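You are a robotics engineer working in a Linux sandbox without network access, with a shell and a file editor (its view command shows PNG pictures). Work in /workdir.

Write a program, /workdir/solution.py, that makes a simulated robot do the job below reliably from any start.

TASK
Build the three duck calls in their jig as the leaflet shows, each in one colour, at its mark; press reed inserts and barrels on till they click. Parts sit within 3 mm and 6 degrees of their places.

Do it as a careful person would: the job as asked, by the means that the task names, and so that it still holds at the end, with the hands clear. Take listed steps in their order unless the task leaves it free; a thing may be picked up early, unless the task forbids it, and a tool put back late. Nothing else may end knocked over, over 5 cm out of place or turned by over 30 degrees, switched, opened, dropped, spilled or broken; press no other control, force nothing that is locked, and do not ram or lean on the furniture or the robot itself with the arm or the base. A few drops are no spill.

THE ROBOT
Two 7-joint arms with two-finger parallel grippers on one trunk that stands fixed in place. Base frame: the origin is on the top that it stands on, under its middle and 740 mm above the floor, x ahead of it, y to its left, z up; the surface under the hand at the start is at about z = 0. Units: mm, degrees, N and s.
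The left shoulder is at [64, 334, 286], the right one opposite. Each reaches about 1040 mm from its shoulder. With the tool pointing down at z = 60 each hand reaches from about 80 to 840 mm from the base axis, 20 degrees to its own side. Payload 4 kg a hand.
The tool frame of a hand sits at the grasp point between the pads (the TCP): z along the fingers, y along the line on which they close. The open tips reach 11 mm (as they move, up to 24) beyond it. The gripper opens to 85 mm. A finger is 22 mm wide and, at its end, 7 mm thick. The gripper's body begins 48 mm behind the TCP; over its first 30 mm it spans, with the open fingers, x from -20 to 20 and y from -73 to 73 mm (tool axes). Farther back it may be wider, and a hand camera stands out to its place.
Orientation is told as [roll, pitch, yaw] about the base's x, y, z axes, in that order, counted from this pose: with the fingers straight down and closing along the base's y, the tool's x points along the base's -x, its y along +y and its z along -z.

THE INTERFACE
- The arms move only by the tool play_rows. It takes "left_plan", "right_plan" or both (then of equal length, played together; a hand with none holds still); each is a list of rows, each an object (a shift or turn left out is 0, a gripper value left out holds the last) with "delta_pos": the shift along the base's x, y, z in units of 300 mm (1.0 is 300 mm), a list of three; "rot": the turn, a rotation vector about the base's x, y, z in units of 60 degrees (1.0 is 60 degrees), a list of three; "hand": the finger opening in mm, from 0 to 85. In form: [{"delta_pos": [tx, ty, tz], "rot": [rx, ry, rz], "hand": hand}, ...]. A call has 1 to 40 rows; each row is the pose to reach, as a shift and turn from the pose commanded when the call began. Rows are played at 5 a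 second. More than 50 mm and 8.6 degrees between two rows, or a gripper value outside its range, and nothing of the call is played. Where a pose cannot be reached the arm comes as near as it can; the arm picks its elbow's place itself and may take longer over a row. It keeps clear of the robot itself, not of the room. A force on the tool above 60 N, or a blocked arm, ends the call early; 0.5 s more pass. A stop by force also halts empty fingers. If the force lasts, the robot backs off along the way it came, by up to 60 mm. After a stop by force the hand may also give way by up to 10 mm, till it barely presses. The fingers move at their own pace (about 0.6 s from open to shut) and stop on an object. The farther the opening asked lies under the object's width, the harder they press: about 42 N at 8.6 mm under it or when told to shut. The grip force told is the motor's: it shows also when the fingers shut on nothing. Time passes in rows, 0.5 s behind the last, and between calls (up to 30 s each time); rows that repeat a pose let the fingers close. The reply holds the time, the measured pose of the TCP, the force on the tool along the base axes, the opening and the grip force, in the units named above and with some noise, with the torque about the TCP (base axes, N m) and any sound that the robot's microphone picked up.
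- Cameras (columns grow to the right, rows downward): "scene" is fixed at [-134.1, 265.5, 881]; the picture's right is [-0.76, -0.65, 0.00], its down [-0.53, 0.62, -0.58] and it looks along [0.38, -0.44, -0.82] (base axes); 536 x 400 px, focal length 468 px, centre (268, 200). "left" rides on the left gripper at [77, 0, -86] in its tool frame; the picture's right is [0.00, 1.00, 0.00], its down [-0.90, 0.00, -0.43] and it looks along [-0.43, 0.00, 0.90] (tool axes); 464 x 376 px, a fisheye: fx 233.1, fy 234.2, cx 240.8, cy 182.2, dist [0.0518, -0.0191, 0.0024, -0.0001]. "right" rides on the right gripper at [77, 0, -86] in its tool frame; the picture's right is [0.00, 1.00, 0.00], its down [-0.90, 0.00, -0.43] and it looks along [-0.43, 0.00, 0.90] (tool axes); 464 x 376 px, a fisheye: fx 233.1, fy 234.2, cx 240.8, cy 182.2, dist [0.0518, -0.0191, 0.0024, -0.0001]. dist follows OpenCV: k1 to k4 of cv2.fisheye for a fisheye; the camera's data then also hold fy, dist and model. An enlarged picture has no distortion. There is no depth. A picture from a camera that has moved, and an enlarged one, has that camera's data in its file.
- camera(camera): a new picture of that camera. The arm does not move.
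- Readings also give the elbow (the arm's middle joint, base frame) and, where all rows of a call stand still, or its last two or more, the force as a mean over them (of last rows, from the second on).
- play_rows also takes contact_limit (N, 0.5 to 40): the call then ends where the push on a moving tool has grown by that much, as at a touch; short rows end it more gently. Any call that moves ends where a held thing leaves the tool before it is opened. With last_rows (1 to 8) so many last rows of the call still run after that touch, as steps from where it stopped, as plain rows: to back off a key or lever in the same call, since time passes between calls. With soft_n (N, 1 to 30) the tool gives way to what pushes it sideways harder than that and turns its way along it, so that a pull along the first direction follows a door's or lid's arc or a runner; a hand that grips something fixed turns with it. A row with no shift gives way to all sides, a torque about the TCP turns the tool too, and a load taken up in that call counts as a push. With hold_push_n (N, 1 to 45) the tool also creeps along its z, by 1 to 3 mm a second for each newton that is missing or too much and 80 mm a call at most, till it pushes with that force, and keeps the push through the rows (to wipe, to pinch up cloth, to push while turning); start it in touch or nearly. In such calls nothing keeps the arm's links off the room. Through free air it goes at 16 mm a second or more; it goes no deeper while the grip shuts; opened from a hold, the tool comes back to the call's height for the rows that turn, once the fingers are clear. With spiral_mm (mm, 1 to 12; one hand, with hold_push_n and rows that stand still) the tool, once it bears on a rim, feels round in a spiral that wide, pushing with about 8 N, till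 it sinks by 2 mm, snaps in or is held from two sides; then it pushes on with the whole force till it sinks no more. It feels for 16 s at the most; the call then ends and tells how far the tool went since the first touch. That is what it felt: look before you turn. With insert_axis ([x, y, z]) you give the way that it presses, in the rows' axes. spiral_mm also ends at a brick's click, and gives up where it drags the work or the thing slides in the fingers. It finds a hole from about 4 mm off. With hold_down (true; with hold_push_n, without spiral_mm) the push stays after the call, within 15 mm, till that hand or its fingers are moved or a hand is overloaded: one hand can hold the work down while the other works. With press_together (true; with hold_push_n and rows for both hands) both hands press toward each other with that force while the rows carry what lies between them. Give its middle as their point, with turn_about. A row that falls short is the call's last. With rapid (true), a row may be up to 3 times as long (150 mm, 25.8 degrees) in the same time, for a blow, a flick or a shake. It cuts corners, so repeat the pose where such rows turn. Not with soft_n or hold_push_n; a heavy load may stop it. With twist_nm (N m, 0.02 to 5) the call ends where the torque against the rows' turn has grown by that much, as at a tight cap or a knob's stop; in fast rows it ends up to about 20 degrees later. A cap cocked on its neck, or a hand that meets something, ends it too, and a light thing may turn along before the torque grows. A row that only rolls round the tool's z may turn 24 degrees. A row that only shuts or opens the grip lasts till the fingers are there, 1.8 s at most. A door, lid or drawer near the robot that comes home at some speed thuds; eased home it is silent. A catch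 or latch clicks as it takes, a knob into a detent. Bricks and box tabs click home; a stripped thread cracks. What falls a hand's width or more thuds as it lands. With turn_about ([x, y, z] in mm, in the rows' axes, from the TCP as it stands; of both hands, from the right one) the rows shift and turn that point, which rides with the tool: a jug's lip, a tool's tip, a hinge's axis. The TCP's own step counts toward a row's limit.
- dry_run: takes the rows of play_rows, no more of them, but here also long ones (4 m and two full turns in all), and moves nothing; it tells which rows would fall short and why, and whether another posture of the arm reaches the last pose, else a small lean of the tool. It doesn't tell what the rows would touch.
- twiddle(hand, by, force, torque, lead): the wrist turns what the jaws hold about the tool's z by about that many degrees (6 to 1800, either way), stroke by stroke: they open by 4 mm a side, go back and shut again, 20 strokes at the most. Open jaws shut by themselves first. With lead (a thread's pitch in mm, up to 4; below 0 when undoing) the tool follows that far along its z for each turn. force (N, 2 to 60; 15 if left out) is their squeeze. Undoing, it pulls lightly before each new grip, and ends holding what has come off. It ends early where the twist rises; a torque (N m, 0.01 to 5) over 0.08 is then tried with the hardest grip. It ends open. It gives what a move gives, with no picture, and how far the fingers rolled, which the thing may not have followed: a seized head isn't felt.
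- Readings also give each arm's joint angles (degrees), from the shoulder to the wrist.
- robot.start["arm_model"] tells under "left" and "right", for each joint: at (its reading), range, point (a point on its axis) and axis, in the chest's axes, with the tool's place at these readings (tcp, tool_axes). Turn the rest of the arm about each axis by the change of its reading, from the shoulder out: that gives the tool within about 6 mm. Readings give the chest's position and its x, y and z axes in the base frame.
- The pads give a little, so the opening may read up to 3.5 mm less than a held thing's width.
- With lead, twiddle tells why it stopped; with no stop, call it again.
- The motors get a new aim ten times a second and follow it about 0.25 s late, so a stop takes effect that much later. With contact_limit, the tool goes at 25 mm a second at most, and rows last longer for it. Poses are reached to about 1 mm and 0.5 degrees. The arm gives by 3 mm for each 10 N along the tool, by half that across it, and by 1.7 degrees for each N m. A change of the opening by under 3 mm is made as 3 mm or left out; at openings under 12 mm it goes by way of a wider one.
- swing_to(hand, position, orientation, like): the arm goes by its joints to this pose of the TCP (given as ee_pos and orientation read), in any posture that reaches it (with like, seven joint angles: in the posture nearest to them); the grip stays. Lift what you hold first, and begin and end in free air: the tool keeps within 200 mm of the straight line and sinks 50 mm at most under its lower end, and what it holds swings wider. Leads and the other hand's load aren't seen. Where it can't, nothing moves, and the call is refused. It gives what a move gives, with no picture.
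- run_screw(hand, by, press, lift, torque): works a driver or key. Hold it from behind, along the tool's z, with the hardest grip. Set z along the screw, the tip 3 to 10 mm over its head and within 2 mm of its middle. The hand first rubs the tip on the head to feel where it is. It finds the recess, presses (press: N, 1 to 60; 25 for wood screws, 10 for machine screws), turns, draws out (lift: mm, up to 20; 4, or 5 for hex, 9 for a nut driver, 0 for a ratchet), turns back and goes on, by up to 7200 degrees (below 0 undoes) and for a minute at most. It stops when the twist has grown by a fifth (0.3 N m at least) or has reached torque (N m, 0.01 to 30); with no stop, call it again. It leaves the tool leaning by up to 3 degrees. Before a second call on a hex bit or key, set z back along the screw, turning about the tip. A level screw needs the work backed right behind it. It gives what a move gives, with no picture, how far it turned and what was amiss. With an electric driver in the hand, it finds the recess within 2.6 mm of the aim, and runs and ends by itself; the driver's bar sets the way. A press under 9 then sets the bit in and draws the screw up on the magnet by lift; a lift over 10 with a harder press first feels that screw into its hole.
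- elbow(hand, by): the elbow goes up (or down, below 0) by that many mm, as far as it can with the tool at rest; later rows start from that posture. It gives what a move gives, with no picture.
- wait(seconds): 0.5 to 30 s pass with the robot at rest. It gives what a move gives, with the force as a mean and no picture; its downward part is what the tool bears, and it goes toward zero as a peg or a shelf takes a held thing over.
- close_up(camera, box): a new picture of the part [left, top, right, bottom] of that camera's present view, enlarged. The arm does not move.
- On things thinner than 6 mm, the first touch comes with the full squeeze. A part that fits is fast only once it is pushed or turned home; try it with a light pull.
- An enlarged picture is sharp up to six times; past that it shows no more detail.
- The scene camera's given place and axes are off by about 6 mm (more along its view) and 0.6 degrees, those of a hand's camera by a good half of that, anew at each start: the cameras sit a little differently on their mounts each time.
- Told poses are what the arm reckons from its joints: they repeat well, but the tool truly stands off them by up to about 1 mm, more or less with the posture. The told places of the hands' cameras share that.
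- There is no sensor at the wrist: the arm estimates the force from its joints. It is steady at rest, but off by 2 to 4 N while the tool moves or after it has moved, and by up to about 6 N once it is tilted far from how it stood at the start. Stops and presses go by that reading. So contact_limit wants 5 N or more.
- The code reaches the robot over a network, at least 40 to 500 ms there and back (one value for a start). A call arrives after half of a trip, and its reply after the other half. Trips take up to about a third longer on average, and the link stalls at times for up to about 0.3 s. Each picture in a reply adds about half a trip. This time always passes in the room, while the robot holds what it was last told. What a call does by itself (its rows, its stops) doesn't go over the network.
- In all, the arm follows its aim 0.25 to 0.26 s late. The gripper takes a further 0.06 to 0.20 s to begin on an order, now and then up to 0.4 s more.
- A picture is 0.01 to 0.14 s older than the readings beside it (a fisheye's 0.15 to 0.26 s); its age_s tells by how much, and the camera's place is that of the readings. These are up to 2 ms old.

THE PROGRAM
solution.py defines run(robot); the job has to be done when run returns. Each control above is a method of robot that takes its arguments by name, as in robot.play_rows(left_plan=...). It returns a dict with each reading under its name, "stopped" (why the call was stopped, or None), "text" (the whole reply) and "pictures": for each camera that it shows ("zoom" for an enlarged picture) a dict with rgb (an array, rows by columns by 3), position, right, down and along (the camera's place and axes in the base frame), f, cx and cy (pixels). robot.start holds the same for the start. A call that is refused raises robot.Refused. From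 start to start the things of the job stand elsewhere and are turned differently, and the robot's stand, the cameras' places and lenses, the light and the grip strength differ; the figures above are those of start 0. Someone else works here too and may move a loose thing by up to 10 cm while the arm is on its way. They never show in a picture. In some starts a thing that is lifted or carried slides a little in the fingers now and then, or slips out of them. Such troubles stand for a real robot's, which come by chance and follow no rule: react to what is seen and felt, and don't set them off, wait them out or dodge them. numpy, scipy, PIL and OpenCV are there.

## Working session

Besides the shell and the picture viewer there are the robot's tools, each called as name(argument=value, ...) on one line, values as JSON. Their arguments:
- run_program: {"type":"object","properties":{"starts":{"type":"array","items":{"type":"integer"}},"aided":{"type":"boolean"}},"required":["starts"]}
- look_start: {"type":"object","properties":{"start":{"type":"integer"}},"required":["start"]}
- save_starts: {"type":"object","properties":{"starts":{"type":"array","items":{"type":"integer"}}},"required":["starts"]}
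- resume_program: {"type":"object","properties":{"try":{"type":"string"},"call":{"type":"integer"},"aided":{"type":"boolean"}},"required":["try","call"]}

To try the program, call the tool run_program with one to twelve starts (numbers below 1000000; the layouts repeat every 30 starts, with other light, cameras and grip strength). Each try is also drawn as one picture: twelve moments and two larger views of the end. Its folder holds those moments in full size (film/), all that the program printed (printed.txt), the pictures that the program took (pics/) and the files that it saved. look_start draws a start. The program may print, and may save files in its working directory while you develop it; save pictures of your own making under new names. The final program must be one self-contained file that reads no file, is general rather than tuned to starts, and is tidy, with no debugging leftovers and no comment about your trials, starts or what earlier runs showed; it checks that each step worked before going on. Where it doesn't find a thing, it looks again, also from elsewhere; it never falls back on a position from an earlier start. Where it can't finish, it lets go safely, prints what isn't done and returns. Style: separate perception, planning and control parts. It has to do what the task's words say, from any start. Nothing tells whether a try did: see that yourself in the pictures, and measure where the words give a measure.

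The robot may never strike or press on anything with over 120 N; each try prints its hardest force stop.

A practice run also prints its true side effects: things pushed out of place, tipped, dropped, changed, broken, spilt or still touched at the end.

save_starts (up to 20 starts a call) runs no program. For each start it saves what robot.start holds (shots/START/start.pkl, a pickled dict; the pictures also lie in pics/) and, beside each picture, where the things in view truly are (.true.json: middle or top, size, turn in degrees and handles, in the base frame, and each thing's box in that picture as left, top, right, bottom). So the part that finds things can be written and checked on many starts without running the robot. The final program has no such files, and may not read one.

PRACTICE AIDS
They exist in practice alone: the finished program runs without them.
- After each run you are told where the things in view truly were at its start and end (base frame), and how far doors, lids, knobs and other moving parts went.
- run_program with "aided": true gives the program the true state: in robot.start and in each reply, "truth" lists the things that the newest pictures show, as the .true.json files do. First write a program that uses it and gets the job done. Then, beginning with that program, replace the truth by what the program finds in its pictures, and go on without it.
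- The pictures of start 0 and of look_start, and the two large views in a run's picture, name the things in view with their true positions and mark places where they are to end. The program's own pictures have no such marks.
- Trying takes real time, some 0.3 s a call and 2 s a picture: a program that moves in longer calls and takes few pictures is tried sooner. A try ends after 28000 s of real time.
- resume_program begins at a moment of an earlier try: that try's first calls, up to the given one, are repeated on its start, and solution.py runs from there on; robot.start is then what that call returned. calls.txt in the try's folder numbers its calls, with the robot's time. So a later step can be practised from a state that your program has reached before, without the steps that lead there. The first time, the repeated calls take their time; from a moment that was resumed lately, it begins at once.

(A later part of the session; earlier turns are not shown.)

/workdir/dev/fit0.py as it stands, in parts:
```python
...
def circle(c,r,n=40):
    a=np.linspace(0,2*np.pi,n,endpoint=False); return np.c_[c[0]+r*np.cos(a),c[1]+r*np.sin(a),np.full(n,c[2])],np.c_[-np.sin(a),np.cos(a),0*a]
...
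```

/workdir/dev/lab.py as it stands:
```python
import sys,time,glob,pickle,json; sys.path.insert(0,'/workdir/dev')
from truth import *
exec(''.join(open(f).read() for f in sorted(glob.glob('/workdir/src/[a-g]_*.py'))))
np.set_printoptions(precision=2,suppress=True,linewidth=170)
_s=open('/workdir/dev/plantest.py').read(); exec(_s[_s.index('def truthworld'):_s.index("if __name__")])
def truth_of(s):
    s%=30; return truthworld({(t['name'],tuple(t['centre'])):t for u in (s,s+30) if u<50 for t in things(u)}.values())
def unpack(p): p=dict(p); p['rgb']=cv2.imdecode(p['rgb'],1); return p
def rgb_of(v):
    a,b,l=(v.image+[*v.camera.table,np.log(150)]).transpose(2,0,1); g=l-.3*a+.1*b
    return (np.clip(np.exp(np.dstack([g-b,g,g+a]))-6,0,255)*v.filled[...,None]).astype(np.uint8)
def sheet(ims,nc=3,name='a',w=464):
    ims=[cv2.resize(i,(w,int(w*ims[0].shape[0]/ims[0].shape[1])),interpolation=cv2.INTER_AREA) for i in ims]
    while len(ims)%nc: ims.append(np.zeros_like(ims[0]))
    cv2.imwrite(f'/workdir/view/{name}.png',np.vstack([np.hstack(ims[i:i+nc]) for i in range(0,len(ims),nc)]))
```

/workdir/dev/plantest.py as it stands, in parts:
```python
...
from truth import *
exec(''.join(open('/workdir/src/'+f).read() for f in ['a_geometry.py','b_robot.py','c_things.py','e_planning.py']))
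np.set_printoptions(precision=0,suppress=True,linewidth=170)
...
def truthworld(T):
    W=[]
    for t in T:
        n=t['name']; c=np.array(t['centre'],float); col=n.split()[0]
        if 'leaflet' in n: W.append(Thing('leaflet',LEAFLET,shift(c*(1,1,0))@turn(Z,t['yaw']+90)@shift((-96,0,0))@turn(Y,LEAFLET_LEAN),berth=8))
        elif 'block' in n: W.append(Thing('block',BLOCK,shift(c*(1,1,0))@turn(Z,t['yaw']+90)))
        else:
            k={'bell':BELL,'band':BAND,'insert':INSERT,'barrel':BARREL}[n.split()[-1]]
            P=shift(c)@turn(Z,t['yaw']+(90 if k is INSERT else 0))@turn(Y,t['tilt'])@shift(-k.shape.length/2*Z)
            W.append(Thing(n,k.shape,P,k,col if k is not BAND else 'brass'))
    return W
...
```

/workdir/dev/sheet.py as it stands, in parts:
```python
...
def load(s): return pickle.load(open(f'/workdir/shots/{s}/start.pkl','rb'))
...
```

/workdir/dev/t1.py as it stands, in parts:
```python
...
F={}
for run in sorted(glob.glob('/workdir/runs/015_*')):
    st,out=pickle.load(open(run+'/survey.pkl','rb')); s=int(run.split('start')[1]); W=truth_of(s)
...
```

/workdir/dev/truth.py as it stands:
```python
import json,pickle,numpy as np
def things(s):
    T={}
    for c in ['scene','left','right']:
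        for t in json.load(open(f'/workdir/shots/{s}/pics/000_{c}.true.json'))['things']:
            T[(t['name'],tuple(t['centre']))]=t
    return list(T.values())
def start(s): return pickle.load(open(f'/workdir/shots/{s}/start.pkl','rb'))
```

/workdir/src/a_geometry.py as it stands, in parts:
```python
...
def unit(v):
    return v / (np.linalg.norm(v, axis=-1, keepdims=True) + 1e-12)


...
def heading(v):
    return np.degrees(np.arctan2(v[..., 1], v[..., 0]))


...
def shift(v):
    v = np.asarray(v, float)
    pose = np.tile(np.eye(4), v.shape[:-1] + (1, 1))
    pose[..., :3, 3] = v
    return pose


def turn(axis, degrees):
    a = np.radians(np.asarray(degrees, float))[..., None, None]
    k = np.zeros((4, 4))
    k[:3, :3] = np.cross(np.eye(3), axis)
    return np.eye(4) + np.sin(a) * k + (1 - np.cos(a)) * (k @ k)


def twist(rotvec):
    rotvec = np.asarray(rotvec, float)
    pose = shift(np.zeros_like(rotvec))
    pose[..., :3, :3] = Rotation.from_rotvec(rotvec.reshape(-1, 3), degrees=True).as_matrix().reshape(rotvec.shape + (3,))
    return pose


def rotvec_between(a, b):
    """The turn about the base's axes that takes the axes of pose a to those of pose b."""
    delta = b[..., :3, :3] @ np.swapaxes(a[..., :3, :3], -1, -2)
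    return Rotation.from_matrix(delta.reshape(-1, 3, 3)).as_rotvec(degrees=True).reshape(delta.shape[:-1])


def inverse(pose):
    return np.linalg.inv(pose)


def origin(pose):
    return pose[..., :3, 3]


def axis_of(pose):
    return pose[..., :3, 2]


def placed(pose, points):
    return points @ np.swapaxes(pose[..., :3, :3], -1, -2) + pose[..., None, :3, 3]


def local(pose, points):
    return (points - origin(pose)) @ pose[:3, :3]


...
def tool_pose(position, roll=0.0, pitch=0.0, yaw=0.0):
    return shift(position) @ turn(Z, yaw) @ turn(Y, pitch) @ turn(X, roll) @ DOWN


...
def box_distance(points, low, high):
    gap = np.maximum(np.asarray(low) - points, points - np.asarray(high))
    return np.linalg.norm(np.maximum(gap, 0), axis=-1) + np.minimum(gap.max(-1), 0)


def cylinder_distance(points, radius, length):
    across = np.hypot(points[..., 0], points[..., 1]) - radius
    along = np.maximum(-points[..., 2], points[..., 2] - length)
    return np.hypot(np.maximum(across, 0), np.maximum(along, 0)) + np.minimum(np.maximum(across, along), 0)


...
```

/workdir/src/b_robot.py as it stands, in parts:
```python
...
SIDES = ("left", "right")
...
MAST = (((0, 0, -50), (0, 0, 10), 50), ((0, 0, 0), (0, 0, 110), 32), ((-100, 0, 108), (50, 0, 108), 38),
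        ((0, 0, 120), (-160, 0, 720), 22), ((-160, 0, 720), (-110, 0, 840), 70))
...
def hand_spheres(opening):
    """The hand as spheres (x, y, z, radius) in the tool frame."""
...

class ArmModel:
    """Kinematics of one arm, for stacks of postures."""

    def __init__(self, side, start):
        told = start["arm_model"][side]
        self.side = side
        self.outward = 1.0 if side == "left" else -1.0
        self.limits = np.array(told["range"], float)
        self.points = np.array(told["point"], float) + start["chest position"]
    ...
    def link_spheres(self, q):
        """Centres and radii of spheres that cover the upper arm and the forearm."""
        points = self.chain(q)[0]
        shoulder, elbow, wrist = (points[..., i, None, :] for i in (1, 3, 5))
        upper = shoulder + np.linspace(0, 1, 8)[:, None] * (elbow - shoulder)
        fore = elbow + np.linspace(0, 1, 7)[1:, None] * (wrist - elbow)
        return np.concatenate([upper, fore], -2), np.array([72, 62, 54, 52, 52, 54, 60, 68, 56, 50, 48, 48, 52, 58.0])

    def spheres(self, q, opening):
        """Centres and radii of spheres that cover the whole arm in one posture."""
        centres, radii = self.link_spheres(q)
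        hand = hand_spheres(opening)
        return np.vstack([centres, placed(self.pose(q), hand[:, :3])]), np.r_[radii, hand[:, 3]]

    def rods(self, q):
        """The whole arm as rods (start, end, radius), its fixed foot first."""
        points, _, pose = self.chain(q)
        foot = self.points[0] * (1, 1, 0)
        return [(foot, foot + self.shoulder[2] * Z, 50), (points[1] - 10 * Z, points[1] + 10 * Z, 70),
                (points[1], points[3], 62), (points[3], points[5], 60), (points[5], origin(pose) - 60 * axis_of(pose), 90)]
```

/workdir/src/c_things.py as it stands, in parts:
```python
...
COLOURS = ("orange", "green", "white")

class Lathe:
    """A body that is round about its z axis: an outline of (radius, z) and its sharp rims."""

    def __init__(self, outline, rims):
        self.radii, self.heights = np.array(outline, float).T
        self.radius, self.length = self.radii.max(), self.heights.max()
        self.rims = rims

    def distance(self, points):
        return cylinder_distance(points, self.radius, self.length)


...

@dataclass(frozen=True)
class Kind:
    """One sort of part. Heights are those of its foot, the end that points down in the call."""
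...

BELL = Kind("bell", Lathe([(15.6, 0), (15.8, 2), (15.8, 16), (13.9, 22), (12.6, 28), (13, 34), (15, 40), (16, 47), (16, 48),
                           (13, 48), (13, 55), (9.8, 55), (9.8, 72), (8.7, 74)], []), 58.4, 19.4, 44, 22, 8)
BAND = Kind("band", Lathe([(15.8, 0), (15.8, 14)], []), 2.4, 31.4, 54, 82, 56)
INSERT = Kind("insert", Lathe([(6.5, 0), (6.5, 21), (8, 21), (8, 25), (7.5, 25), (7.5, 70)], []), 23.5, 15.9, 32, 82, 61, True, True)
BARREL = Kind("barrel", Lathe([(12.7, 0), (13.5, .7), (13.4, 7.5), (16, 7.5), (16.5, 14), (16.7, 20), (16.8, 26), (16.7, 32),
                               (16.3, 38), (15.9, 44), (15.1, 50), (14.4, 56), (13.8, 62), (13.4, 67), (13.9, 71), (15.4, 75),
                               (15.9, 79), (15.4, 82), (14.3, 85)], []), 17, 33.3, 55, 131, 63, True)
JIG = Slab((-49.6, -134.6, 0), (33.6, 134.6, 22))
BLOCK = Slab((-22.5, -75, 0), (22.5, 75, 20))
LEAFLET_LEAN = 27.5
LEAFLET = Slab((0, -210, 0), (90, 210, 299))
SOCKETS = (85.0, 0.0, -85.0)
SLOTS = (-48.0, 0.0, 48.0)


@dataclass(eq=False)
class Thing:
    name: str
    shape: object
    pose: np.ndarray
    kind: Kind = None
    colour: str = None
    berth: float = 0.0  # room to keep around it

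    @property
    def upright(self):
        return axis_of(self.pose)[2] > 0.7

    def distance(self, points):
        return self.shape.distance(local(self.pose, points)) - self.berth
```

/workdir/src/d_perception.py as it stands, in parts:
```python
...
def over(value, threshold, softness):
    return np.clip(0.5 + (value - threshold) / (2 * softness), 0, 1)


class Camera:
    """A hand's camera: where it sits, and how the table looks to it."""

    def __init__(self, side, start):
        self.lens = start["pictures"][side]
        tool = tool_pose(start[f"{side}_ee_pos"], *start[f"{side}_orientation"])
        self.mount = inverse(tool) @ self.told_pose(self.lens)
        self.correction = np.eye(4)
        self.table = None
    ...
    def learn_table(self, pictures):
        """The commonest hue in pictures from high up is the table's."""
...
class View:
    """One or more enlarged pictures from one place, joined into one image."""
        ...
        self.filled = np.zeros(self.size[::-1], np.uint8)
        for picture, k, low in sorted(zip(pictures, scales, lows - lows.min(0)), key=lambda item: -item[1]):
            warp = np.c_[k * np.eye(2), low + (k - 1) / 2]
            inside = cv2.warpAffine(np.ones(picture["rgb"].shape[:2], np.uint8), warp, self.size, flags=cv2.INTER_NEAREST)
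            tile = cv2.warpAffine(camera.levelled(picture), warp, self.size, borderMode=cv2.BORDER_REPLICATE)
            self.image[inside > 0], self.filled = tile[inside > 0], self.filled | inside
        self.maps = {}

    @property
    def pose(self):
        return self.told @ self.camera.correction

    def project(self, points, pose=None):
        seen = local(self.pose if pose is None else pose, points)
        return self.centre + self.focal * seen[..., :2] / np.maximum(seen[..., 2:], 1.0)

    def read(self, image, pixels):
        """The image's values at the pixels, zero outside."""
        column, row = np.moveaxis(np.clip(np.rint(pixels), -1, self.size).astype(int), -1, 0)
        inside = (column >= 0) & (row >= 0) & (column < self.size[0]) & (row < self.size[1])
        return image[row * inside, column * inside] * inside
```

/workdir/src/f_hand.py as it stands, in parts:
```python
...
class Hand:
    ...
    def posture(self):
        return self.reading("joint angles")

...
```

View /workdir/view/a.png

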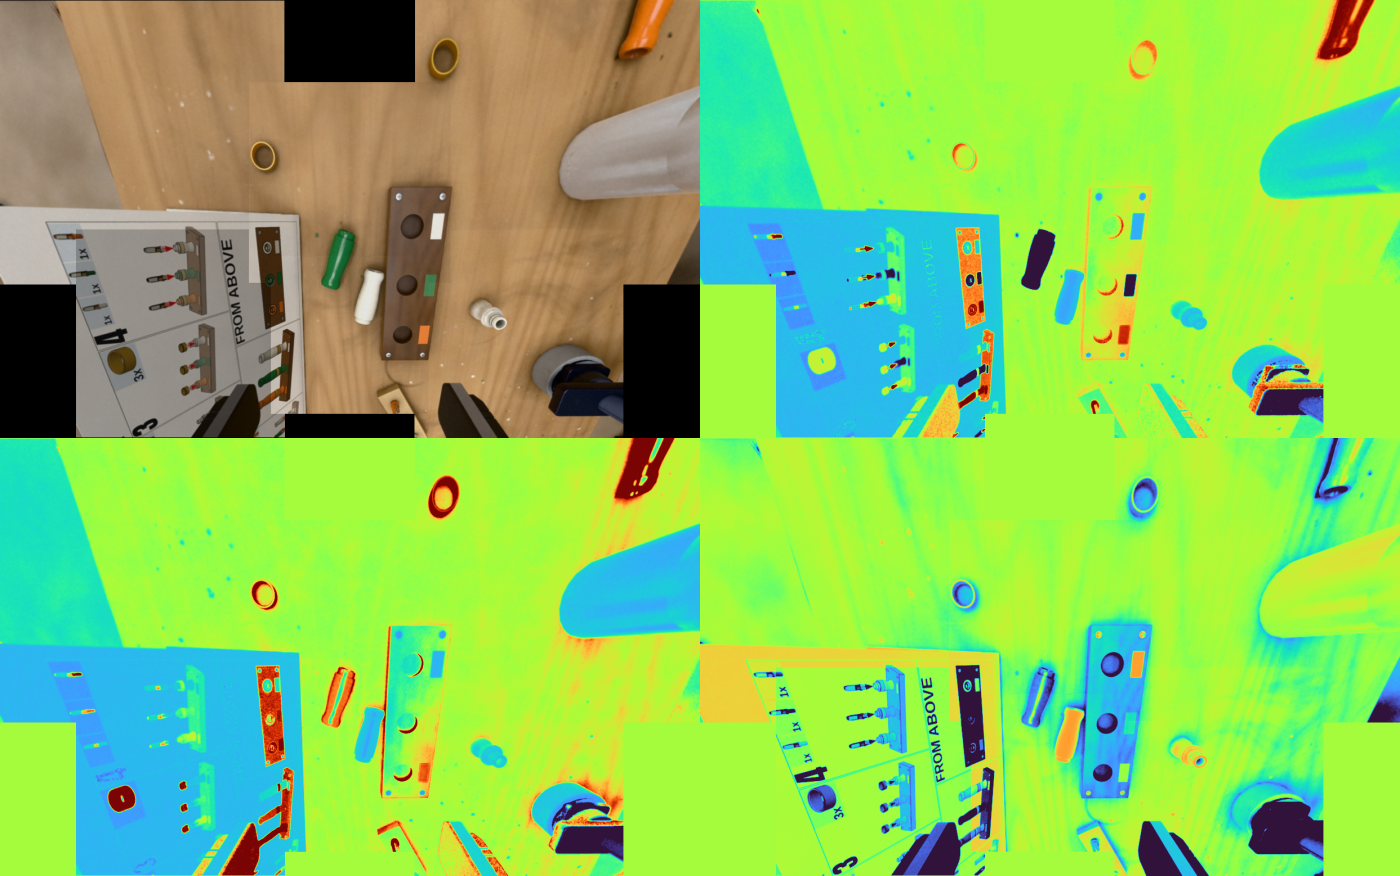

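```bash
cd /workdir/src; python3 - <<'E'
s=open('c_things.py').read()
i=s.index('class Lathe'); j=s.index('@dataclass(frozen=True)')
s=s[:i]+'''def circle(centre, radius, count=40):
    """Points and tangents of a level circle."""
    a = np.linspace(0, 2 * np.pi, count, endpoint=False)
    return centre + radius * np.c_[np.cos(a), np.sin(a), 0 * a], np.c_[-np.sin(a), np.cos(a), 0 * a]


def segment(start, end, count):
    """Points and tangents of a straight edge, without its very ends."""
    start, span = np.asarray(start, float), np.subtract(end, start)
    return start + np.linspace(0.08, 0.92, count)[:, None] * span, np.tile(unit(span), (count, 1))


def rectangle(low, high, z, spacing):
    corners = np.array([(low[0], low[1], z), (high[0], low[1], z), (high[0], high[1], z), (low[0], high[1], z)])
    return [segment(a, b, int(np.linalg.norm(b - a) / spacing) + 2) for a, b in zip(corners, np.roll(corners, -1, 0))]


def joined(edges):
    return tuple(np.vstack(part) for part in zip(*edges))


def lattice(xs, ys, zs):
    return np.stack(np.meshgrid(xs, ys, zs, indexing="ij"), -1).reshape(-1, 3).astype(float)


class Lathe:
    """A body that is round about its z axis, from an outline of (radius, z).

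    rims are its sharp circles, cores are circles that show its colour from any side, and
    its sides are round up to round_to.
    """

    def __init__(self, outline, rims, cores, round_to=np.inf):
        self.radii, self.heights = np.array(outline, float).T
        self.radius, self.length = self.radii.max(), self.heights.max()
        self.middle = self.length / 2 * Z
        self.corners = lattice(*[(-self.radius, self.radius)] * 2, (0, self.length))
        self.rims = joined([circle(z * Z, r) for r, z in rims])
        self.core = np.vstack([circle(z * Z, r, 8)[0] for r, z in cores])
        z = np.arange(0.75, min(self.length, round_to), 1.0)
        r, slope = self.radius_at(z), (self.radius_at(z + 0.3) - self.radius_at(z - 0.3)) / 0.6
        self.sides = np.c_[r, z, slope][np.abs(slope) < 0.6].T

    def radius_at(self, z):
        return np.interp(z, self.heights, self.radii)

    def distance(self, points):
        return cylinder_distance(points, self.radius, self.length)

    def depth(self, points):
        """Roughly how far the points lie inside the body."""
        z = points[..., 2]
        return np.minimum(self.radius_at(z) - np.hypot(points[..., 0], points[..., 1]), np.minimum(z, self.length - z))

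    def edges(self, eye):
        """Points and tangents of the rims, and of the sides where the eye's rays graze them."""
        r, z, slope = self.sides
        cosine = (r + slope * (eye[2] - z)) / (np.hypot(eye[0], eye[1]) + 1e-6)
        r, z, slope, cosine = (v[np.abs(cosine) < 0.9] for v in (r, z, slope, cosine))
        edges = [self.rims]
        for sign in (-1, 1):
            a = np.arctan2(eye[1], eye[0]) + sign * np.arccos(cosine)
            radial = np.c_[np.cos(a), np.sin(a), 0 * a]
            edges.append((r[:, None] * radial + z[:, None] * Z, unit(slope[:, None] * radial + Z)))
        return joined(edges)

    def surround(self, poses, eye, margin=3.5):
        """For each pose, four groups of points that are seen just outside the body."""
        axis = axis_of(poses)
        sight = unit(eye - placed(poses, self.middle[None])[:, 0])
        side = unit(np.cross(axis, sight) + 1e-6 * poses[:, :3, 0])
        onward, front = np.cross(sight, side), np.cross(side, axis)
        front = front * np.where((front * onward).sum(-1, keepdims=True) < 0, -1, 1)
        t, a = np.linspace(0, 1, 5)[:, None, None], np.radians(np.linspace(30, 150, 5))[:, None, None]
        groups = [t * self.length * axis + sign * (self.radius + margin) * side for sign in (-1, 1)]
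        groups += [z * axis + np.cos(a) * (self.radius + margin) * side + sign * np.sin(a) * (self.radius * front + margin * onward)
                   for z, sign in ((0, -1), (self.length, 1))]
        return origin(poses)[:, None, None] + np.moveaxis(np.array(groups), 2, 0)


class Slab:
    """A box between two corners, with points of its colour, groups of points around it, and its lines."""

    def __init__(self, low, high, core, around, lines=()):
        self.low, self.high = np.array(low, float), np.array(high, float)
        self.corners = lattice(*zip(low, high))
        self.core, self.around, self.lines = core, np.array(around, float), list(lines)
        self.middle = core.mean(0)

    def distance(self, points):
        return box_distance(points, self.low, self.high)

    def depth(self, points):
        return np.minimum(points - self.low, self.high - points).min(-1)

    def edges(self, eye):
        """The lines on its top, and the top's borders where they stand against the table."""
        borders = [(p, t) for p, t in rectangle(self.low, self.high, self.high[2], 6) if np.cross(t[0], Z) @ (eye - p[0]) < 0]
        return joined(self.lines + borders)

    def surround(self, poses, _eye):
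        return placed(poses, self.around.reshape(-1, 3)).reshape(len(poses), *self.around.shape)


def frame_around(low, high, z):
    return [segment(p[0], p[-1], 6)[0] for p, _ in rectangle(low, high, z, 50)]


'''+s[j:]
i=s.index('BELL = Kind'); j=s.index('@dataclass(eq=False)')
s=s[:i]+'''BELL = Kind("bell", Lathe(
    outline=[(15.6, 0), (15.8, 2), (15.8, 16), (13.9, 22), (12.6, 28), (13, 34), (15, 40), (16, 47), (16, 48), (13, 48),
             (13, 55), (9.8, 55), (9.8, 72), (8.7, 74)],
    rims=[(15.6, 0), (16, 48), (13, 55), (8.7, 74), (7, 74)],
    cores=[(12, 5), (9, 18), (9, 32), (12, 44), (6.5, 58), (6, 69)]),
    grip_floor=58.4, grip_width=19.4, opening=44, entry=22, home=8)
BAND = Kind("band", Lathe(
    outline=[(15.8, 0), (15.8, 14)], rims=[(15.8, 0), (15.8, 14), (14.2, 14)], cores=[(15, 3), (15, 7), (15, 11)]),
    grip_floor=2.4, grip_width=31.4, opening=54, entry=82, home=56)
INSERT = Kind("insert", Lathe(
    outline=[(6.5, 0), (6.5, 21), (8, 21), (8, 25), (7.5, 25), (7.5, 70)], rims=[(6.5, 0), (8, 21), (8, 25)],
    cores=[(4, 19), (5.5, 22)], round_to=25),
    grip_floor=23.5, grip_width=15.9, opening=32, entry=82, home=61, clicks=True, keyed=True)
BARREL = Kind("barrel", Lathe(
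    outline=[(12.7, 0), (13.5, 0.7), (13.4, 7.5), (16, 7.5), (16.5, 14), (16.7, 20), (16.8, 26), (16.7, 32), (16.3, 38),
             (15.9, 44), (15.1, 50), (14.4, 56), (13.8, 62), (13.4, 67), (13.9, 71), (15.4, 75), (15.9, 79), (15.4, 82), (14.3, 85)],
    rims=[(13, 0), (16, 7.5), (14.3, 85)],
    cores=[(10, 4), (13, 14), (13, 28), (12, 44), (10, 62), (12, 80)]),
    grip_floor=17, grip_width=33.3, opening=55, entry=131, home=63, clicks=True)

SOCKETS = (85.0, 0.0, -85.0)
MARKS = [lattice((-40, -32), (y - 12, y, y + 12), (22,)) for y in SOCKETS]
JIG = Slab((-49.6, -134.6, 0), (33.6, 134.6, 22),
           core=lattice((-42, -20, 5, 26), (-127, -55, -30, 30, 55, 127), (22,)), around=frame_around((-66, -150), (50, 150), 11),
           lines=[line for y in SOCKETS for line in (circle((0, y, 22), 16.4, 48), *rectangle((-44, y - 17), (-28, y + 17), 22, 3))])
SLOTS = (-48.0, 0.0, 48.0)
SLOT_FLOOR = 4.0
BLOCK = Slab((-22.5, -75, 0), (22.5, 75, 20),
             core=lattice((-17, 0, 17), (-70, -24, 24, 70), (20,)), around=frame_around((-28, -80), (28, 80), 20))
LEAFLET_STANCE = turn(Y, 27.5)
LEAFLET = Slab((0, -210, 0), (90, 210, 299), core=lattice((0,), (-204, -120, -40, 40, 120, 204), (5, 60, 140, 220, 290)),
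               around=[segment((-3.5, -200, -2), (-3.5, 200, -2), 8)[0], *(segment((0, y, 0), (0, y, 120), 8)[0] for y in (-216, 216))])


'''+s[j:]
s=s.replace('''    def distance(self, points):
        return self.shape.distance(local(self.pose, points)) - self.berth''','''    @property
    def middle(self):
        return placed(self.pose, self.shape.middle[None])[0]

    def distance(self, points):
        return self.shape.distance(local(self.pose, points)) - self.berth''')
open('c_things.py','w').write(s)

s=open('d_perception.py').read()
s=s.replace('''class Camera:''','''def tint_map(image, tint):
    """How well each pixel of a levelled image matches a tint, from 0 to 1."""
    red, yellow, bright = image.transpose(2, 0, 1)
    if tint == "green":
        return over(-red, 0.33, 0.08)
    if tint == "orange":
        return over(red - 0.12 * np.minimum(yellow, 1.2), 0.13, 0.06)
    if tint == "white":
        return over(-red, 0.11, 0.04) * over(red, -0.34, 0.06) * over(-yellow, 0.14, 0.06)
    if tint == "brass":
        return over(yellow, 0.36, 0.2) * over(red, -0.12, 0.06) * over(-red, -0.26, 0.06)
    if tint == "pale":
        return over(-red, 0.05, 0.03) * over(red, -0.16, 0.03) * over(yellow, -0.18, 0.05) * over(bright, 0.0, 0.08)
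    if tint == "dark":
        return over(-bright, 0.35, 0.15) * over(red, -0.14, 0.08)
    return np.maximum.reduce([tint_map(image, colour) for colour in COLOURS])


class Camera:''')
s+='''
    def tint(self, name):
        if name not in self.maps:
            self.maps[name] = (255 * tint_map(self.image, name)).astype(np.uint8) * self.filled
        return self.maps[name]

    def hidden(self, points, things, margin, steps=30):
        """Which points are hidden by the robot or by the things, each grown by the margin."""
        rays = origin(self.pose) - points
        reach = np.linalg.norm(rays, axis=-1) - 30
        rays = unit(rays)
        centres, radii = self.robot_spheres
        along = rays @ centres.T - (rays * points).sum(-1)[:, None]
        squared = (centres ** 2).sum(-1) - 2 * points @ centres.T + (points ** 2).sum(-1)[:, None]
        nearest = np.clip(along, 0, reach[:, None])
        hidden = (squared - 2 * nearest * along + nearest ** 2 < (radii + margin) ** 2).any(1)
        for thing in things:
            size = np.linalg.norm(placed(thing.pose, thing.shape.corners) - thing.middle, axis=1).max() + margin
            closest = ((thing.middle - points) * rays).sum(-1)
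            near = np.flatnonzero(np.linalg.norm(np.cross(thing.middle - points, rays), axis=-1) < size)
            t = np.clip(closest[near, None] + np.linspace(-size, size, steps), 0, reach[near, None])
            march = local(thing.pose, points[near, None] + t[..., None] * rays[near, None])
            hidden[near] |= thing.shape.depth(march).max(1, initial=-np.inf) > -margin
        return hidden


def showing(views, tint, points, things=()):
    """The mean match of the tint over groups of points (..., points, 3), and how many views see them."""
    total = weight = 0.0
    for view in views:
        pixels = view.project(points)
        seen = view.read(view.filled, pixels) * ~view.hidden(points.reshape(-1, 3), things, 2).reshape(pixels.shape[:-1])
        total, weight = total + (view.read(view.tint(tint), pixels) * seen).mean(-1) / 255, weight + seen.mean(-1)
    return total / np.maximum(weight, 0.3), weight


def rate(views, shape, tint, poses, things=(), extra=None):
    """For each pose, how well the shape shows there: its tint inside and not around it.

    Agreement of several views counts for more. extra is another tint and points that should show it.
    """
    core, middles = placed(poses, shape.core), placed(poses, shape.middle[None])[:, 0]
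    total, weight = np.zeros(len(poses)), np.zeros(len(poses))
    for view in views:
        seen = view.read(view.filled, view.project(core)).mean(1)
        index = np.flatnonzero(seen > 0.5)
        spots, spot_of = np.unique(np.round(middles[index] / 4) * 4, axis=0, return_inverse=True)
        index = index[~view.hidden(spots, things, 6)[spot_of.ravel()]]
        inside = view.read(view.tint(tint), view.project(core[index])).mean(1) / 255 / seen[index]
        if extra:
            inside = (inside + view.read(view.tint(extra[0]), view.project(placed(poses[index], extra[1]))).mean(1) / 255) / 2
        pixels = view.project(shape.surround(poses[index], origin(view.pose)))
        around = (view.read(view.tint(tint), pixels) / 255 + 0.4 * (1 - view.read(view.filled, pixels))).mean(2)
        total[index] += seen[index] ** 3 * inside * (1 - (around.mean(1) + around.max(1)) / 2)
        weight[index] += seen[index] ** 3
    return total / (weight + (0.5 if len(views) > 1 else 0.01))


def search(views, shape, tint, seeds, spread, things=(), extra=None, keep=4):
    """The best distinct poses near the seeds, as (score, pose); spread is in mm and in degrees."""
    if not len(seeds):
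        return []
    scores = np.concatenate([rate(views, shape, tint, seeds[i:i + 8000], things, extra) for i in range(0, len(seeds), 8000)])
    middles, best = placed(seeds, shape.middle[None])[:, 0], []
    while len(best) < keep and scores.max() > 0.05:
        best.append(seeds[scores.argmax()])
        scores[np.linalg.norm(middles - middles[scores.argmax()], axis=1) < 25] = 0
    if not best:
        return []
    best, random = np.array(best), np.random.default_rng(0)
    for scale in (1, 1, 0.6, 0.35, 0.2):
        steps = random.normal(size=(80, 3)) * scale
        steps[0] = 0
        pivot = shift(placed(best, shape.middle[None]))
        trials = pivot @ shift(steps * (spread[0], spread[0], 0)) @ turn(Z, steps[:, 2] * spread[1]) @ inverse(pivot) @ best[:, None]
        scores = rate(views, shape, tint, trials.reshape(-1, 4, 4), things, extra).reshape(len(best), -1)
        best = trials[np.arange(len(best)), scores.argmax(1)]
    return sorted(zip(scores.max(1), best), key=lambda found: -found[0])


def seed_poses(views, shape, tint, stances, spots):
    """The stances, with the shape's middle over those spots at which some view shows the tint."""
    seeds = []
    for stance in stances:
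        middle = placed(stance, shape.middle[None])[0]
        probes = spots[:, None] + placed(stance, shape.core[::len(shape.core) // 6 + 1]) - middle * (1, 1, 0)
        likely = np.zeros(len(spots), bool)
        for view in views:
            likely |= view.read(view.tint(tint), view.project(probes)).mean(1) > 110
        seeds.append(shift(spots[likely] - middle * (1, 1, 0)) @ stance)
    return np.concatenate(seeds)


@dataclass
class Match:
    """Edges of a model (points, in its own frame) and where they were found in one view."""
    view: View
    points: np.ndarray
    pixels: np.ndarray
    normals: np.ndarray

    def errors(self, pose, camera=None):
        return ((self.view.project(placed(pose, self.points), camera) - self.pixels) * self.normals).sum(1)


def visible_edges(view, thing, others):
    """A match whose pixels are where the view should show the thing's edges."""
    points, tangents = thing.shape.edges(local(thing.pose, origin(view.pose)))
    world = placed(thing.pose, points)
    pixels = view.project(world)
    along = unit(view.project(placed(thing.pose, points + 0.1 * tangents)) - pixels)
    keep = np.all([view.read(view.filled, pixels + step) for step in ((5, 5), (-5, -5))], axis=0)
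    keep &= ~view.hidden(world, others, 1.5 if others else 3, 40)
    towards = unit(local(thing.pose, origin(view.pose)) - points)
    keep &= thing.shape.depth(points[:, None] + np.geomspace(0.5, 90, 40)[:, None] * towards[:, None]).max(1) < 0.25
    return Match(view, points[keep], pixels[keep], along[keep][:, ::-1] * (1, -1))


def edge_profiles(match, reach):
    """How sharply the image changes across each edge point, every half pixel out to the reach."""
    across = np.arange(-reach - 0.5, reach + 0.6, 0.5)[None, :, None] * match.normals[:, None]
    profile = 0
    for slide in (-1.5, 0, 1.5):
        where = (match.pixels[:, None] + slide * match.normals[:, None, ::-1] * (1, -1) + across).astype(np.float32)
        profile = profile + cv2.remap(match.view.image, where[..., 0], where[..., 1], cv2.INTER_LINEAR) / 3
    return np.linalg.norm((profile[:, 2:] - profile[:, :-2]) * (0.8, 0.35, 1.0), axis=2)


def found_edges(match, reach):
    """The match with its pixels moved to the sharpest edge within reach; points without one are left out."""
    sharpness = edge_profiles(match, reach)
    offsets = np.arange(-reach, reach + 0.1, 0.5)
    rows = np.arange(len(sharpness))
    peak = np.clip(np.argmax(sharpness * np.exp(-0.5 * (offsets / reach) ** 2), 1), 1, len(offsets) - 2)
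    before, top, after = (sharpness[rows, peak + i] for i in (-1, 0, 1))
    offset = offsets[peak] + 0.25 * (before - after) / np.minimum(before - 2 * top + after, -1e-6)
    keep = (top > 0.03) & (top >= before) & (top >= after)
    return Match(match.view, match.points[keep], (match.pixels + offset[:, None] * match.normals)[keep], match.normals[keep])


def fit(views, thing, spread, others=(), frame=None):
    """Move a thing till its edges lie on those in the views.

    spread tells how far it may be off: three shifts and three turns, in the frame (the base's axes
    at its middle, if none). Returns its pose, the share of its edges that were found, and the matches.
    """
    frame = shift(thing.middle) if frame is None else frame
    spread = np.asarray(spread, float)
    free = np.eye(6)[spread > 0] * spread
    random = np.random.default_rng(0)

    def pose_at(x):
        step = x @ free
        return frame @ shift(step[:3]) @ twist(step[3:]) @ inverse(frame) @ thing.pose

    def expected(x):
        trial = Thing(thing.name, thing.shape, pose_at(x))
        return [match for match in (visible_edges(view, trial, others) for view in views) if len(match.points) > 8]

    def errors(x, matches):
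        return np.concatenate([match.errors(pose_at(x)) for match in matches])

    x = np.zeros(len(free))
    for scale in (1.0, 0.3):
        matches = expected(x)
        if not matches:
            return thing.pose, 0.0, []
        slopes = np.array([errors(x + 0.05 * step, matches) for step in np.eye(len(x))]) / 0.05
        reach = int(np.clip(2.5 * scale * np.linalg.norm(slopes, axis=0).max(), 4, 70))
        sharpness = np.vstack([edge_profiles(match, reach) for match in matches])
        sharpness = sharpness / (sharpness + 0.08)
        elite, width = np.zeros((1, len(x))), scale
        for _ in range(5):
            trials = elite[random.integers(len(elite), size=1500)] + random.normal(size=(1500, len(x))) * width
            trials[:len(elite)] = elite
            blurred = cv2.GaussianBlur(sharpness, (0, 1), max(1.0, 0.25 * reach * width / scale))
            columns = np.clip(np.rint(2 * (trials @ slopes + reach)), 0, 4 * reach).astype(int)
            merit = blurred[np.arange(len(blurred)), columns].mean(1) - 0.002 * ((x + trials) ** 2).sum(1)
            elite, width = trials[np.argsort(-merit)[:40]], width * 0.5
        x = x + elite[0]
    for reach in (3, 2):
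        wanted = expected(x)
        matches = [found_edges(match, reach) for match in wanted]
        if sum(len(match.points) for match in matches) < 12:
            return thing.pose, 0.0, []
        x = least_squares(lambda x: np.r_[errors(x, matches), np.repeat(x * 0.35, 16)], x, loss="soft_l1", f_scale=0.5, max_nfev=8).x
    return pose_at(x), (np.abs(errors(x, matches)) < 1).sum() / sum(len(match.points) for match in wanted), matches


def calibrate(jig, views):
    """Set the cameras' corrections, and the jig's pose, so that all the views of the jig agree."""
    matches = [match for view in views for match in fit([view], jig, (6, 6, 4, 0.5, 0.5, 1.2))[2]]
    cameras = list(dict.fromkeys(match.view.camera for match in matches))
    spread = np.tile((3, 3, 3, 0.4, 0.4, 0.4), len(cameras))

    def unpacked(x):
        corrections = {camera: shift(part[:3]) @ twist(part[3:]) for camera, part in zip(cameras, x[3:].reshape(-1, 6))}
        return jig.pose @ shift((x[0], x[1], 0)) @ turn(Z, x[2]), corrections

    def errors(x):
        pose, corrections = unpacked(x)
        misfits = [match.errors(pose, match.view.told @ corrections[match.view.camera]) for match in matches]
        return np.concatenate([*misfits, np.repeat(x[3:] / spread * 0.3, 9)])

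    solution = least_squares(errors, np.zeros(3 + len(spread)), loss="soft_l1", f_scale=0.7)
    jig.pose, corrections = unpacked(solution.x)
    for camera, correction in corrections.items():
        camera.correction = correction
    return float(np.median(np.abs(solution.fun)))
'''
open('d_perception.py','w').write(s)
s=open('b_robot.py').read()
s=s.replace('''class ArmModel:''','''def rod_spheres(rods):
    """Centres and radii of spheres along rods (start, end, radius)."""
    rows = [(*np.add(start, t * np.subtract(end, start)), radius) for start, end, radius in rods
            for t in np.linspace(0, 1, int(1.5 * np.linalg.norm(np.subtract(end, start)) / radius) + 2)]
    return np.array(rows)[:, :3], np.array(rows)[:, 3]


class ArmModel:''')
s=s.replace('''    def spheres(self, q, opening):
        """Centres and radii of spheres that cover the whole arm in one posture."""
        centres, radii = self.link_spheres(q)
        hand = hand_spheres(opening)
        return np.vstack([centres, placed(self.pose(q), hand[:, :3])]), np.r_[radii, hand[:, 3]]

''','')
open('b_robot.py','w').write(s)
E
cat >> ../dev/lab.py <<'E'
def spheres_of(arms,r):
    C,R=rod_spheres([*MAST,*(rod for h in SIDES for rod in arms[h].rods(np.array(r[h+'_joint angles']))[:4])])
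    for h in SIDES:
        S=hand_spheres(r[h+'_grip_width']); C=np.vstack([C,placed(tool_pose(r[h+'_ee_pos'],*r[h+'_orientation']),S[:,:3])]); R=np.r_[R,S[:,3]]
    return C,R
def load_survey(run):
    st,out=pickle.load(open(run+'/survey.pkl','rb')); cams={h:Camera(h,st) for h in SIDES}; arms={h:ArmModel(h,st) for h in SIDES}
    for h in SIDES: cams[h].learn_table([unpack(p) for k,p,r in out if k==h])
    return [View(cams[out[i][0]],[unpack(p) for k,p,r in out[i:i+6]],spheres_of(arms,out[i][2])) for i in range(0,48,6)],cams
def draw(v,things,im=None,others=()):
    im=rgb_of(v) if im is None else im
    for t in things:
        for p in visible_edges(v,t,[o for o in others if o is not t]).pixels: cv2.circle(im,(p*16).astype(int),9,(255,0,255),-1,cv2.LINE_AA,4)
    return im
E
cat > ../dev/t2.py <<'E'
from lab import *
def spots(step): return lattice(np.arange(-220,760,step),np.arange(-700,700,step),(0,))
for run in sorted(glob.glob('/workdir/runs/015_*')):
    V,cams=load_survey(run); s=int(run.split('start')[1]); W=truth_of(s); t=time.time()
    def rep(name,F,shape,tr):
        global t
        print(name,f'{time.time()-t:.1f}s',' | '.join('%.2f %s'%(sc,'e%.1f'%d if (d:=min([np.linalg.norm(placed(p,shape.middle[None])[0]-w.middle) for w in tr]+[99]))<20 else origin(p).round()[:2]) for sc,p in F)); t=time.time()
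    S=seed_poses(V,LEAFLET,'white',turn(Z,np.arange(-24,25,8.))@LEAFLET_STANCE,lattice(np.arange(300,850,20),np.arange(-500,500,20),(0,)))
    F=search(V,LEAFLET,'white',S,(10,3)); rep(f'leaflet {len(S)}',F,LEAFLET,[w for w in W if w.name=='leaflet']); leaf=Thing('leaflet',LEAFLET,F[0][1])
    S=seed_poses(V,JIG,'dark',turn(Z,np.arange(0,360,12.)),spots(12)); F=search(V,JIG,'dark',S,(6,4),[leaf],('any',np.vstack(MARKS))); rep(f'jig {len(S)}',F,JIG,[]); jig=Thing('jig',JIG,F[0][1])
    print([fit([v],jig,(6,6,4,.5,.5,1.2))[1].__round__(2) for v in V]); print(calibrate(jig,V),origin(jig.pose),heading(jig.pose[:3,0]),[(origin(c.correction),rotvec_between(np.eye(4),c.correction)) for c in cams.values()],time.time()-t); t=time.time()
    S=seed_poses(V,BLOCK,'pale',turn(Z,np.arange(0,180,12.)),spots(8)); F=search(V,BLOCK,'pale',S,(4,4),[leaf]); rep(f'block {len(S)}',F,BLOCK,[w for w in W if w.name=='block'])
    for k,cols in ((BELL,COLOURS),(BAND,['brass']),(BARREL,COLOURS)):
        for c in cols:
            stances=[np.eye(4)] if k is not BARREL else shift(16*Z)@turn(Z,np.arange(0,180,20.))@turn(Y,90)
            S=seed_poses(V,k.shape,c,stances,spots(8 if k is BARREL else 5)); F=search(V,k.shape,c,S,(3,7*(k is BARREL)),[leaf],keep=5); rep(f'{k.name} {c} {len(S)}',F,k.shape,[w for w in W if w.kind is k and w.colour==c])
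E
cd ../dev; python3 t2.py
```

```text
Traceback (most recent call last):
  File "/workdir/dev/t2.py", line 4, in <module>
    V,cams=load_survey(run); s=int(run.split('start')[1]); W=truth_of(s); t=time.time()
                                                             ~~~~~~~~^^^
  File "/workdir/dev/lab.py", line 7, in truth_of
    s%=30; return truthworld({(t['name'],tuple(t['centre'])):t for u in (s,s+30) if u<50 for t in things(u)}.values())
                  ~~~~~~~~~~^^^^^^^^^^^^^^^^^^^^^^^^^^^^^^^^^^^^^^^^^^^^^^^^^^^^^^^^^^^^^^^^^^^^^^^^^^^^^^^^^^^^^^^^^^
  File "<string>", line 5, in truthworld
NameError: name 'LEAFLET_LEAN' is not defined. Did you mean: 'LEAFLET_STANCE'?
```

```bash
cd /workdir/dev; sed -i 's/@turn(Y,LEAFLET_LEAN)/@LEAFLET_STANCE/' plantest.py; python3 t2.py
```

```text
leaflet 870 0.1s 0.27 [559. -77.] | 0.27 [559. -78.] | 0.25 [ 499. -188.] | 0.24 [563. -86.]
jig 27298 1.4s 0.60 [ 360. -113.] | 0.51 [593.   5.] | 0.50 [551. -57.] | 0.43 [574.  50.]
[0.0, 0.0, np.float64(0.66), np.float64(0.88), np.float64(0.79), np.float64(0.88), np.float64(0.88), np.float64(0.86)]
0.3394875837817137 [ 359.74 -113.65    0.  ] 0.12988132571970903 [(array([ 0.86,  4.75, 11.66]), array([ 0.87, -0.16,  0.21])), (array([-1.14,  0.12, -1.94]), array([ 0.49, -0.21, -0.23]))] 0.612689733505249
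block 6108 0.7s 0.81 e0.5 | 0.46 [467. 156.] | 0.38 [453.  77.] | 0.31 [444. 196.]
bell orange 1017 0.3s 0.88 e3.0 | 0.49 [323. -28.] | 0.42 [559. -22.] | 0.38 [ 193. -311.] | 0.36 [ 182. -257.]
bell green 1270 0.3s 0.83 e3.8 | 0.44 [ 225. -427.] | 0.42 [ 323. -111.] | 0.41 [ 218. -394.] | 0.37 [ 222. -383.]
bell white 18251 0.8s 0.71 e2.9 | 0.50 [186. -29.] | 0.48 [ 323. -199.] | 0.43 [60.  0.] | 0.40 [159. -45.]
band brass 3761 0.3s 0.83 e0.8 | 0.67 e1.9 | 0.50 e1.4 | 0.26 [ 44. 389.] | 0.25 [  15. -380.]
barrel orange 2454 0.6s 0.83 e2.8 | 0.50 [ 192. -301.] | 0.47 [381. 126.] | 0.39 [366.  95.] | 0.38 [ 159. -262.]
barrel green 4065 0.6s 0.86 e4.0 | 0.51 [ 223. -428.] | 0.41 [301. -71.] | 0.36 [ 200. -385.] | 0.35 [ 329. -119.]
barrel white 63854 2.3s 0.85 e1.4 | 0.52 [524.  38.] | 0.48 [521.  55.] | 0.48 [534. -59.] | 0.40 [ 531. -106.]
leaflet 1366 0.1s 0.29 [491. -92.] | 0.28 [ 465. -220.] | 0.27 [ 457. -145.] | 0.26 [476. 111.]
jig 24929 1.2s 0.60 [ 310. -164.] | 0.48 [513.  53.] | 0.48 [517.  33.] | 0.41 [542.  49.]
[0.0, 0.0, np.float64(0.85), np.float64(0.95), np.float64(0.99), np.float64(0.87), np.float64(0.91), np.float64(0.89)]
0.22101111029801174 [ 307.89 -165.35    0.  ] -0.12171585394487071 [(array([ 2.61, -1.27, -2.95]), array([-0.22, -0.07,  0.41])), (array([-0.32,  1.71, -5.31]), array([0.22, 0.07, 0.35]))] 0.5900001525878906
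block 9659 0.7s 0.79 e2.9 | 0.46 [269. 145.] | 0.45 [306.  76.] | 0.31 [238. 183.]
bell orange 1165 0.3s 0.82 e2.8 | 0.48 [271. -77.] | 0.43 [511.   5.] | 0.38 [  72. -459.] | 0.36 [502. -53.]
bell green 1390 0.3s 0.89 e1.1 | 0.46 [ 275. -167.] | 0.43 [ 420. -180.] | 0.43 [ 406. -229.] | 0.37 [ 415. -199.]
bell white 22379 1.0s 0.82 e0.9 | 0.46 [ 363. -177.] | 0.45 [ 274. -250.] | 0.40 [490.   2.] | 0.40 [59.  0.]
band brass 2988 0.3s 0.74 e1.4 | 0.71 e1.1 | 0.69 e1.8 | 0.29 [ 743. -570.] | 0.24 [ 24. 384.]
barrel orange 3110 0.7s 0.80 e2.4 | 0.48 [342. 233.] | 0.37 [362. 241.] | 0.36 [  68. -478.] | 0.34 [  76. -506.]
barrel green 4703 0.7s 0.85 e0.8 | 0.46 [ 46. 152.] | 0.43 [101. 156.] | 0.41 e19.0 | 0.36 [ 420. -238.]
barrel white 78185 3.7s 0.84 e2.6 | 0.54 [493.  70.] | 0.52 [ 360. -165.] | 0.49 [497. -10.] | 0.44 [ 191. -129.]
```

```bash
cd /workdir/dev; cat > t3.py <<'E'
from lab import *
V,cams=load_survey('/workdir/runs/015_start0'); W=truth_of(0); leaf=[w for w in W if w.name=='leaflet'][0]; ims=[]
jig=Thing('jig',JIG,shift((360,-113,0)))
for i in (2,3,5,7):
    v=V[i]; im=rgb_of(v); im[...,0]=np.maximum(im[...,0],v.tint('white'))
    for P,c in ((LEAFLET.core,(0,0,255)),(LEAFLET.around.reshape(-1,3),(0,255,0))):
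        for p in v.project(placed(leaf.pose,P)): cv2.circle(im,p.astype(int),4,c,-1)
    ims.append(draw(v,[Thing('j',JIG,fit([v],jig,(6,6,4,.5,.5,1.2))[0])],im)); print(rate([v],LEAFLET,'white',leaf.pose[None]))
sheet(ims,2,w=700)
E
python3 t3.py
```

```text
[0.]
[0.]
[0.]
[0.52]
```

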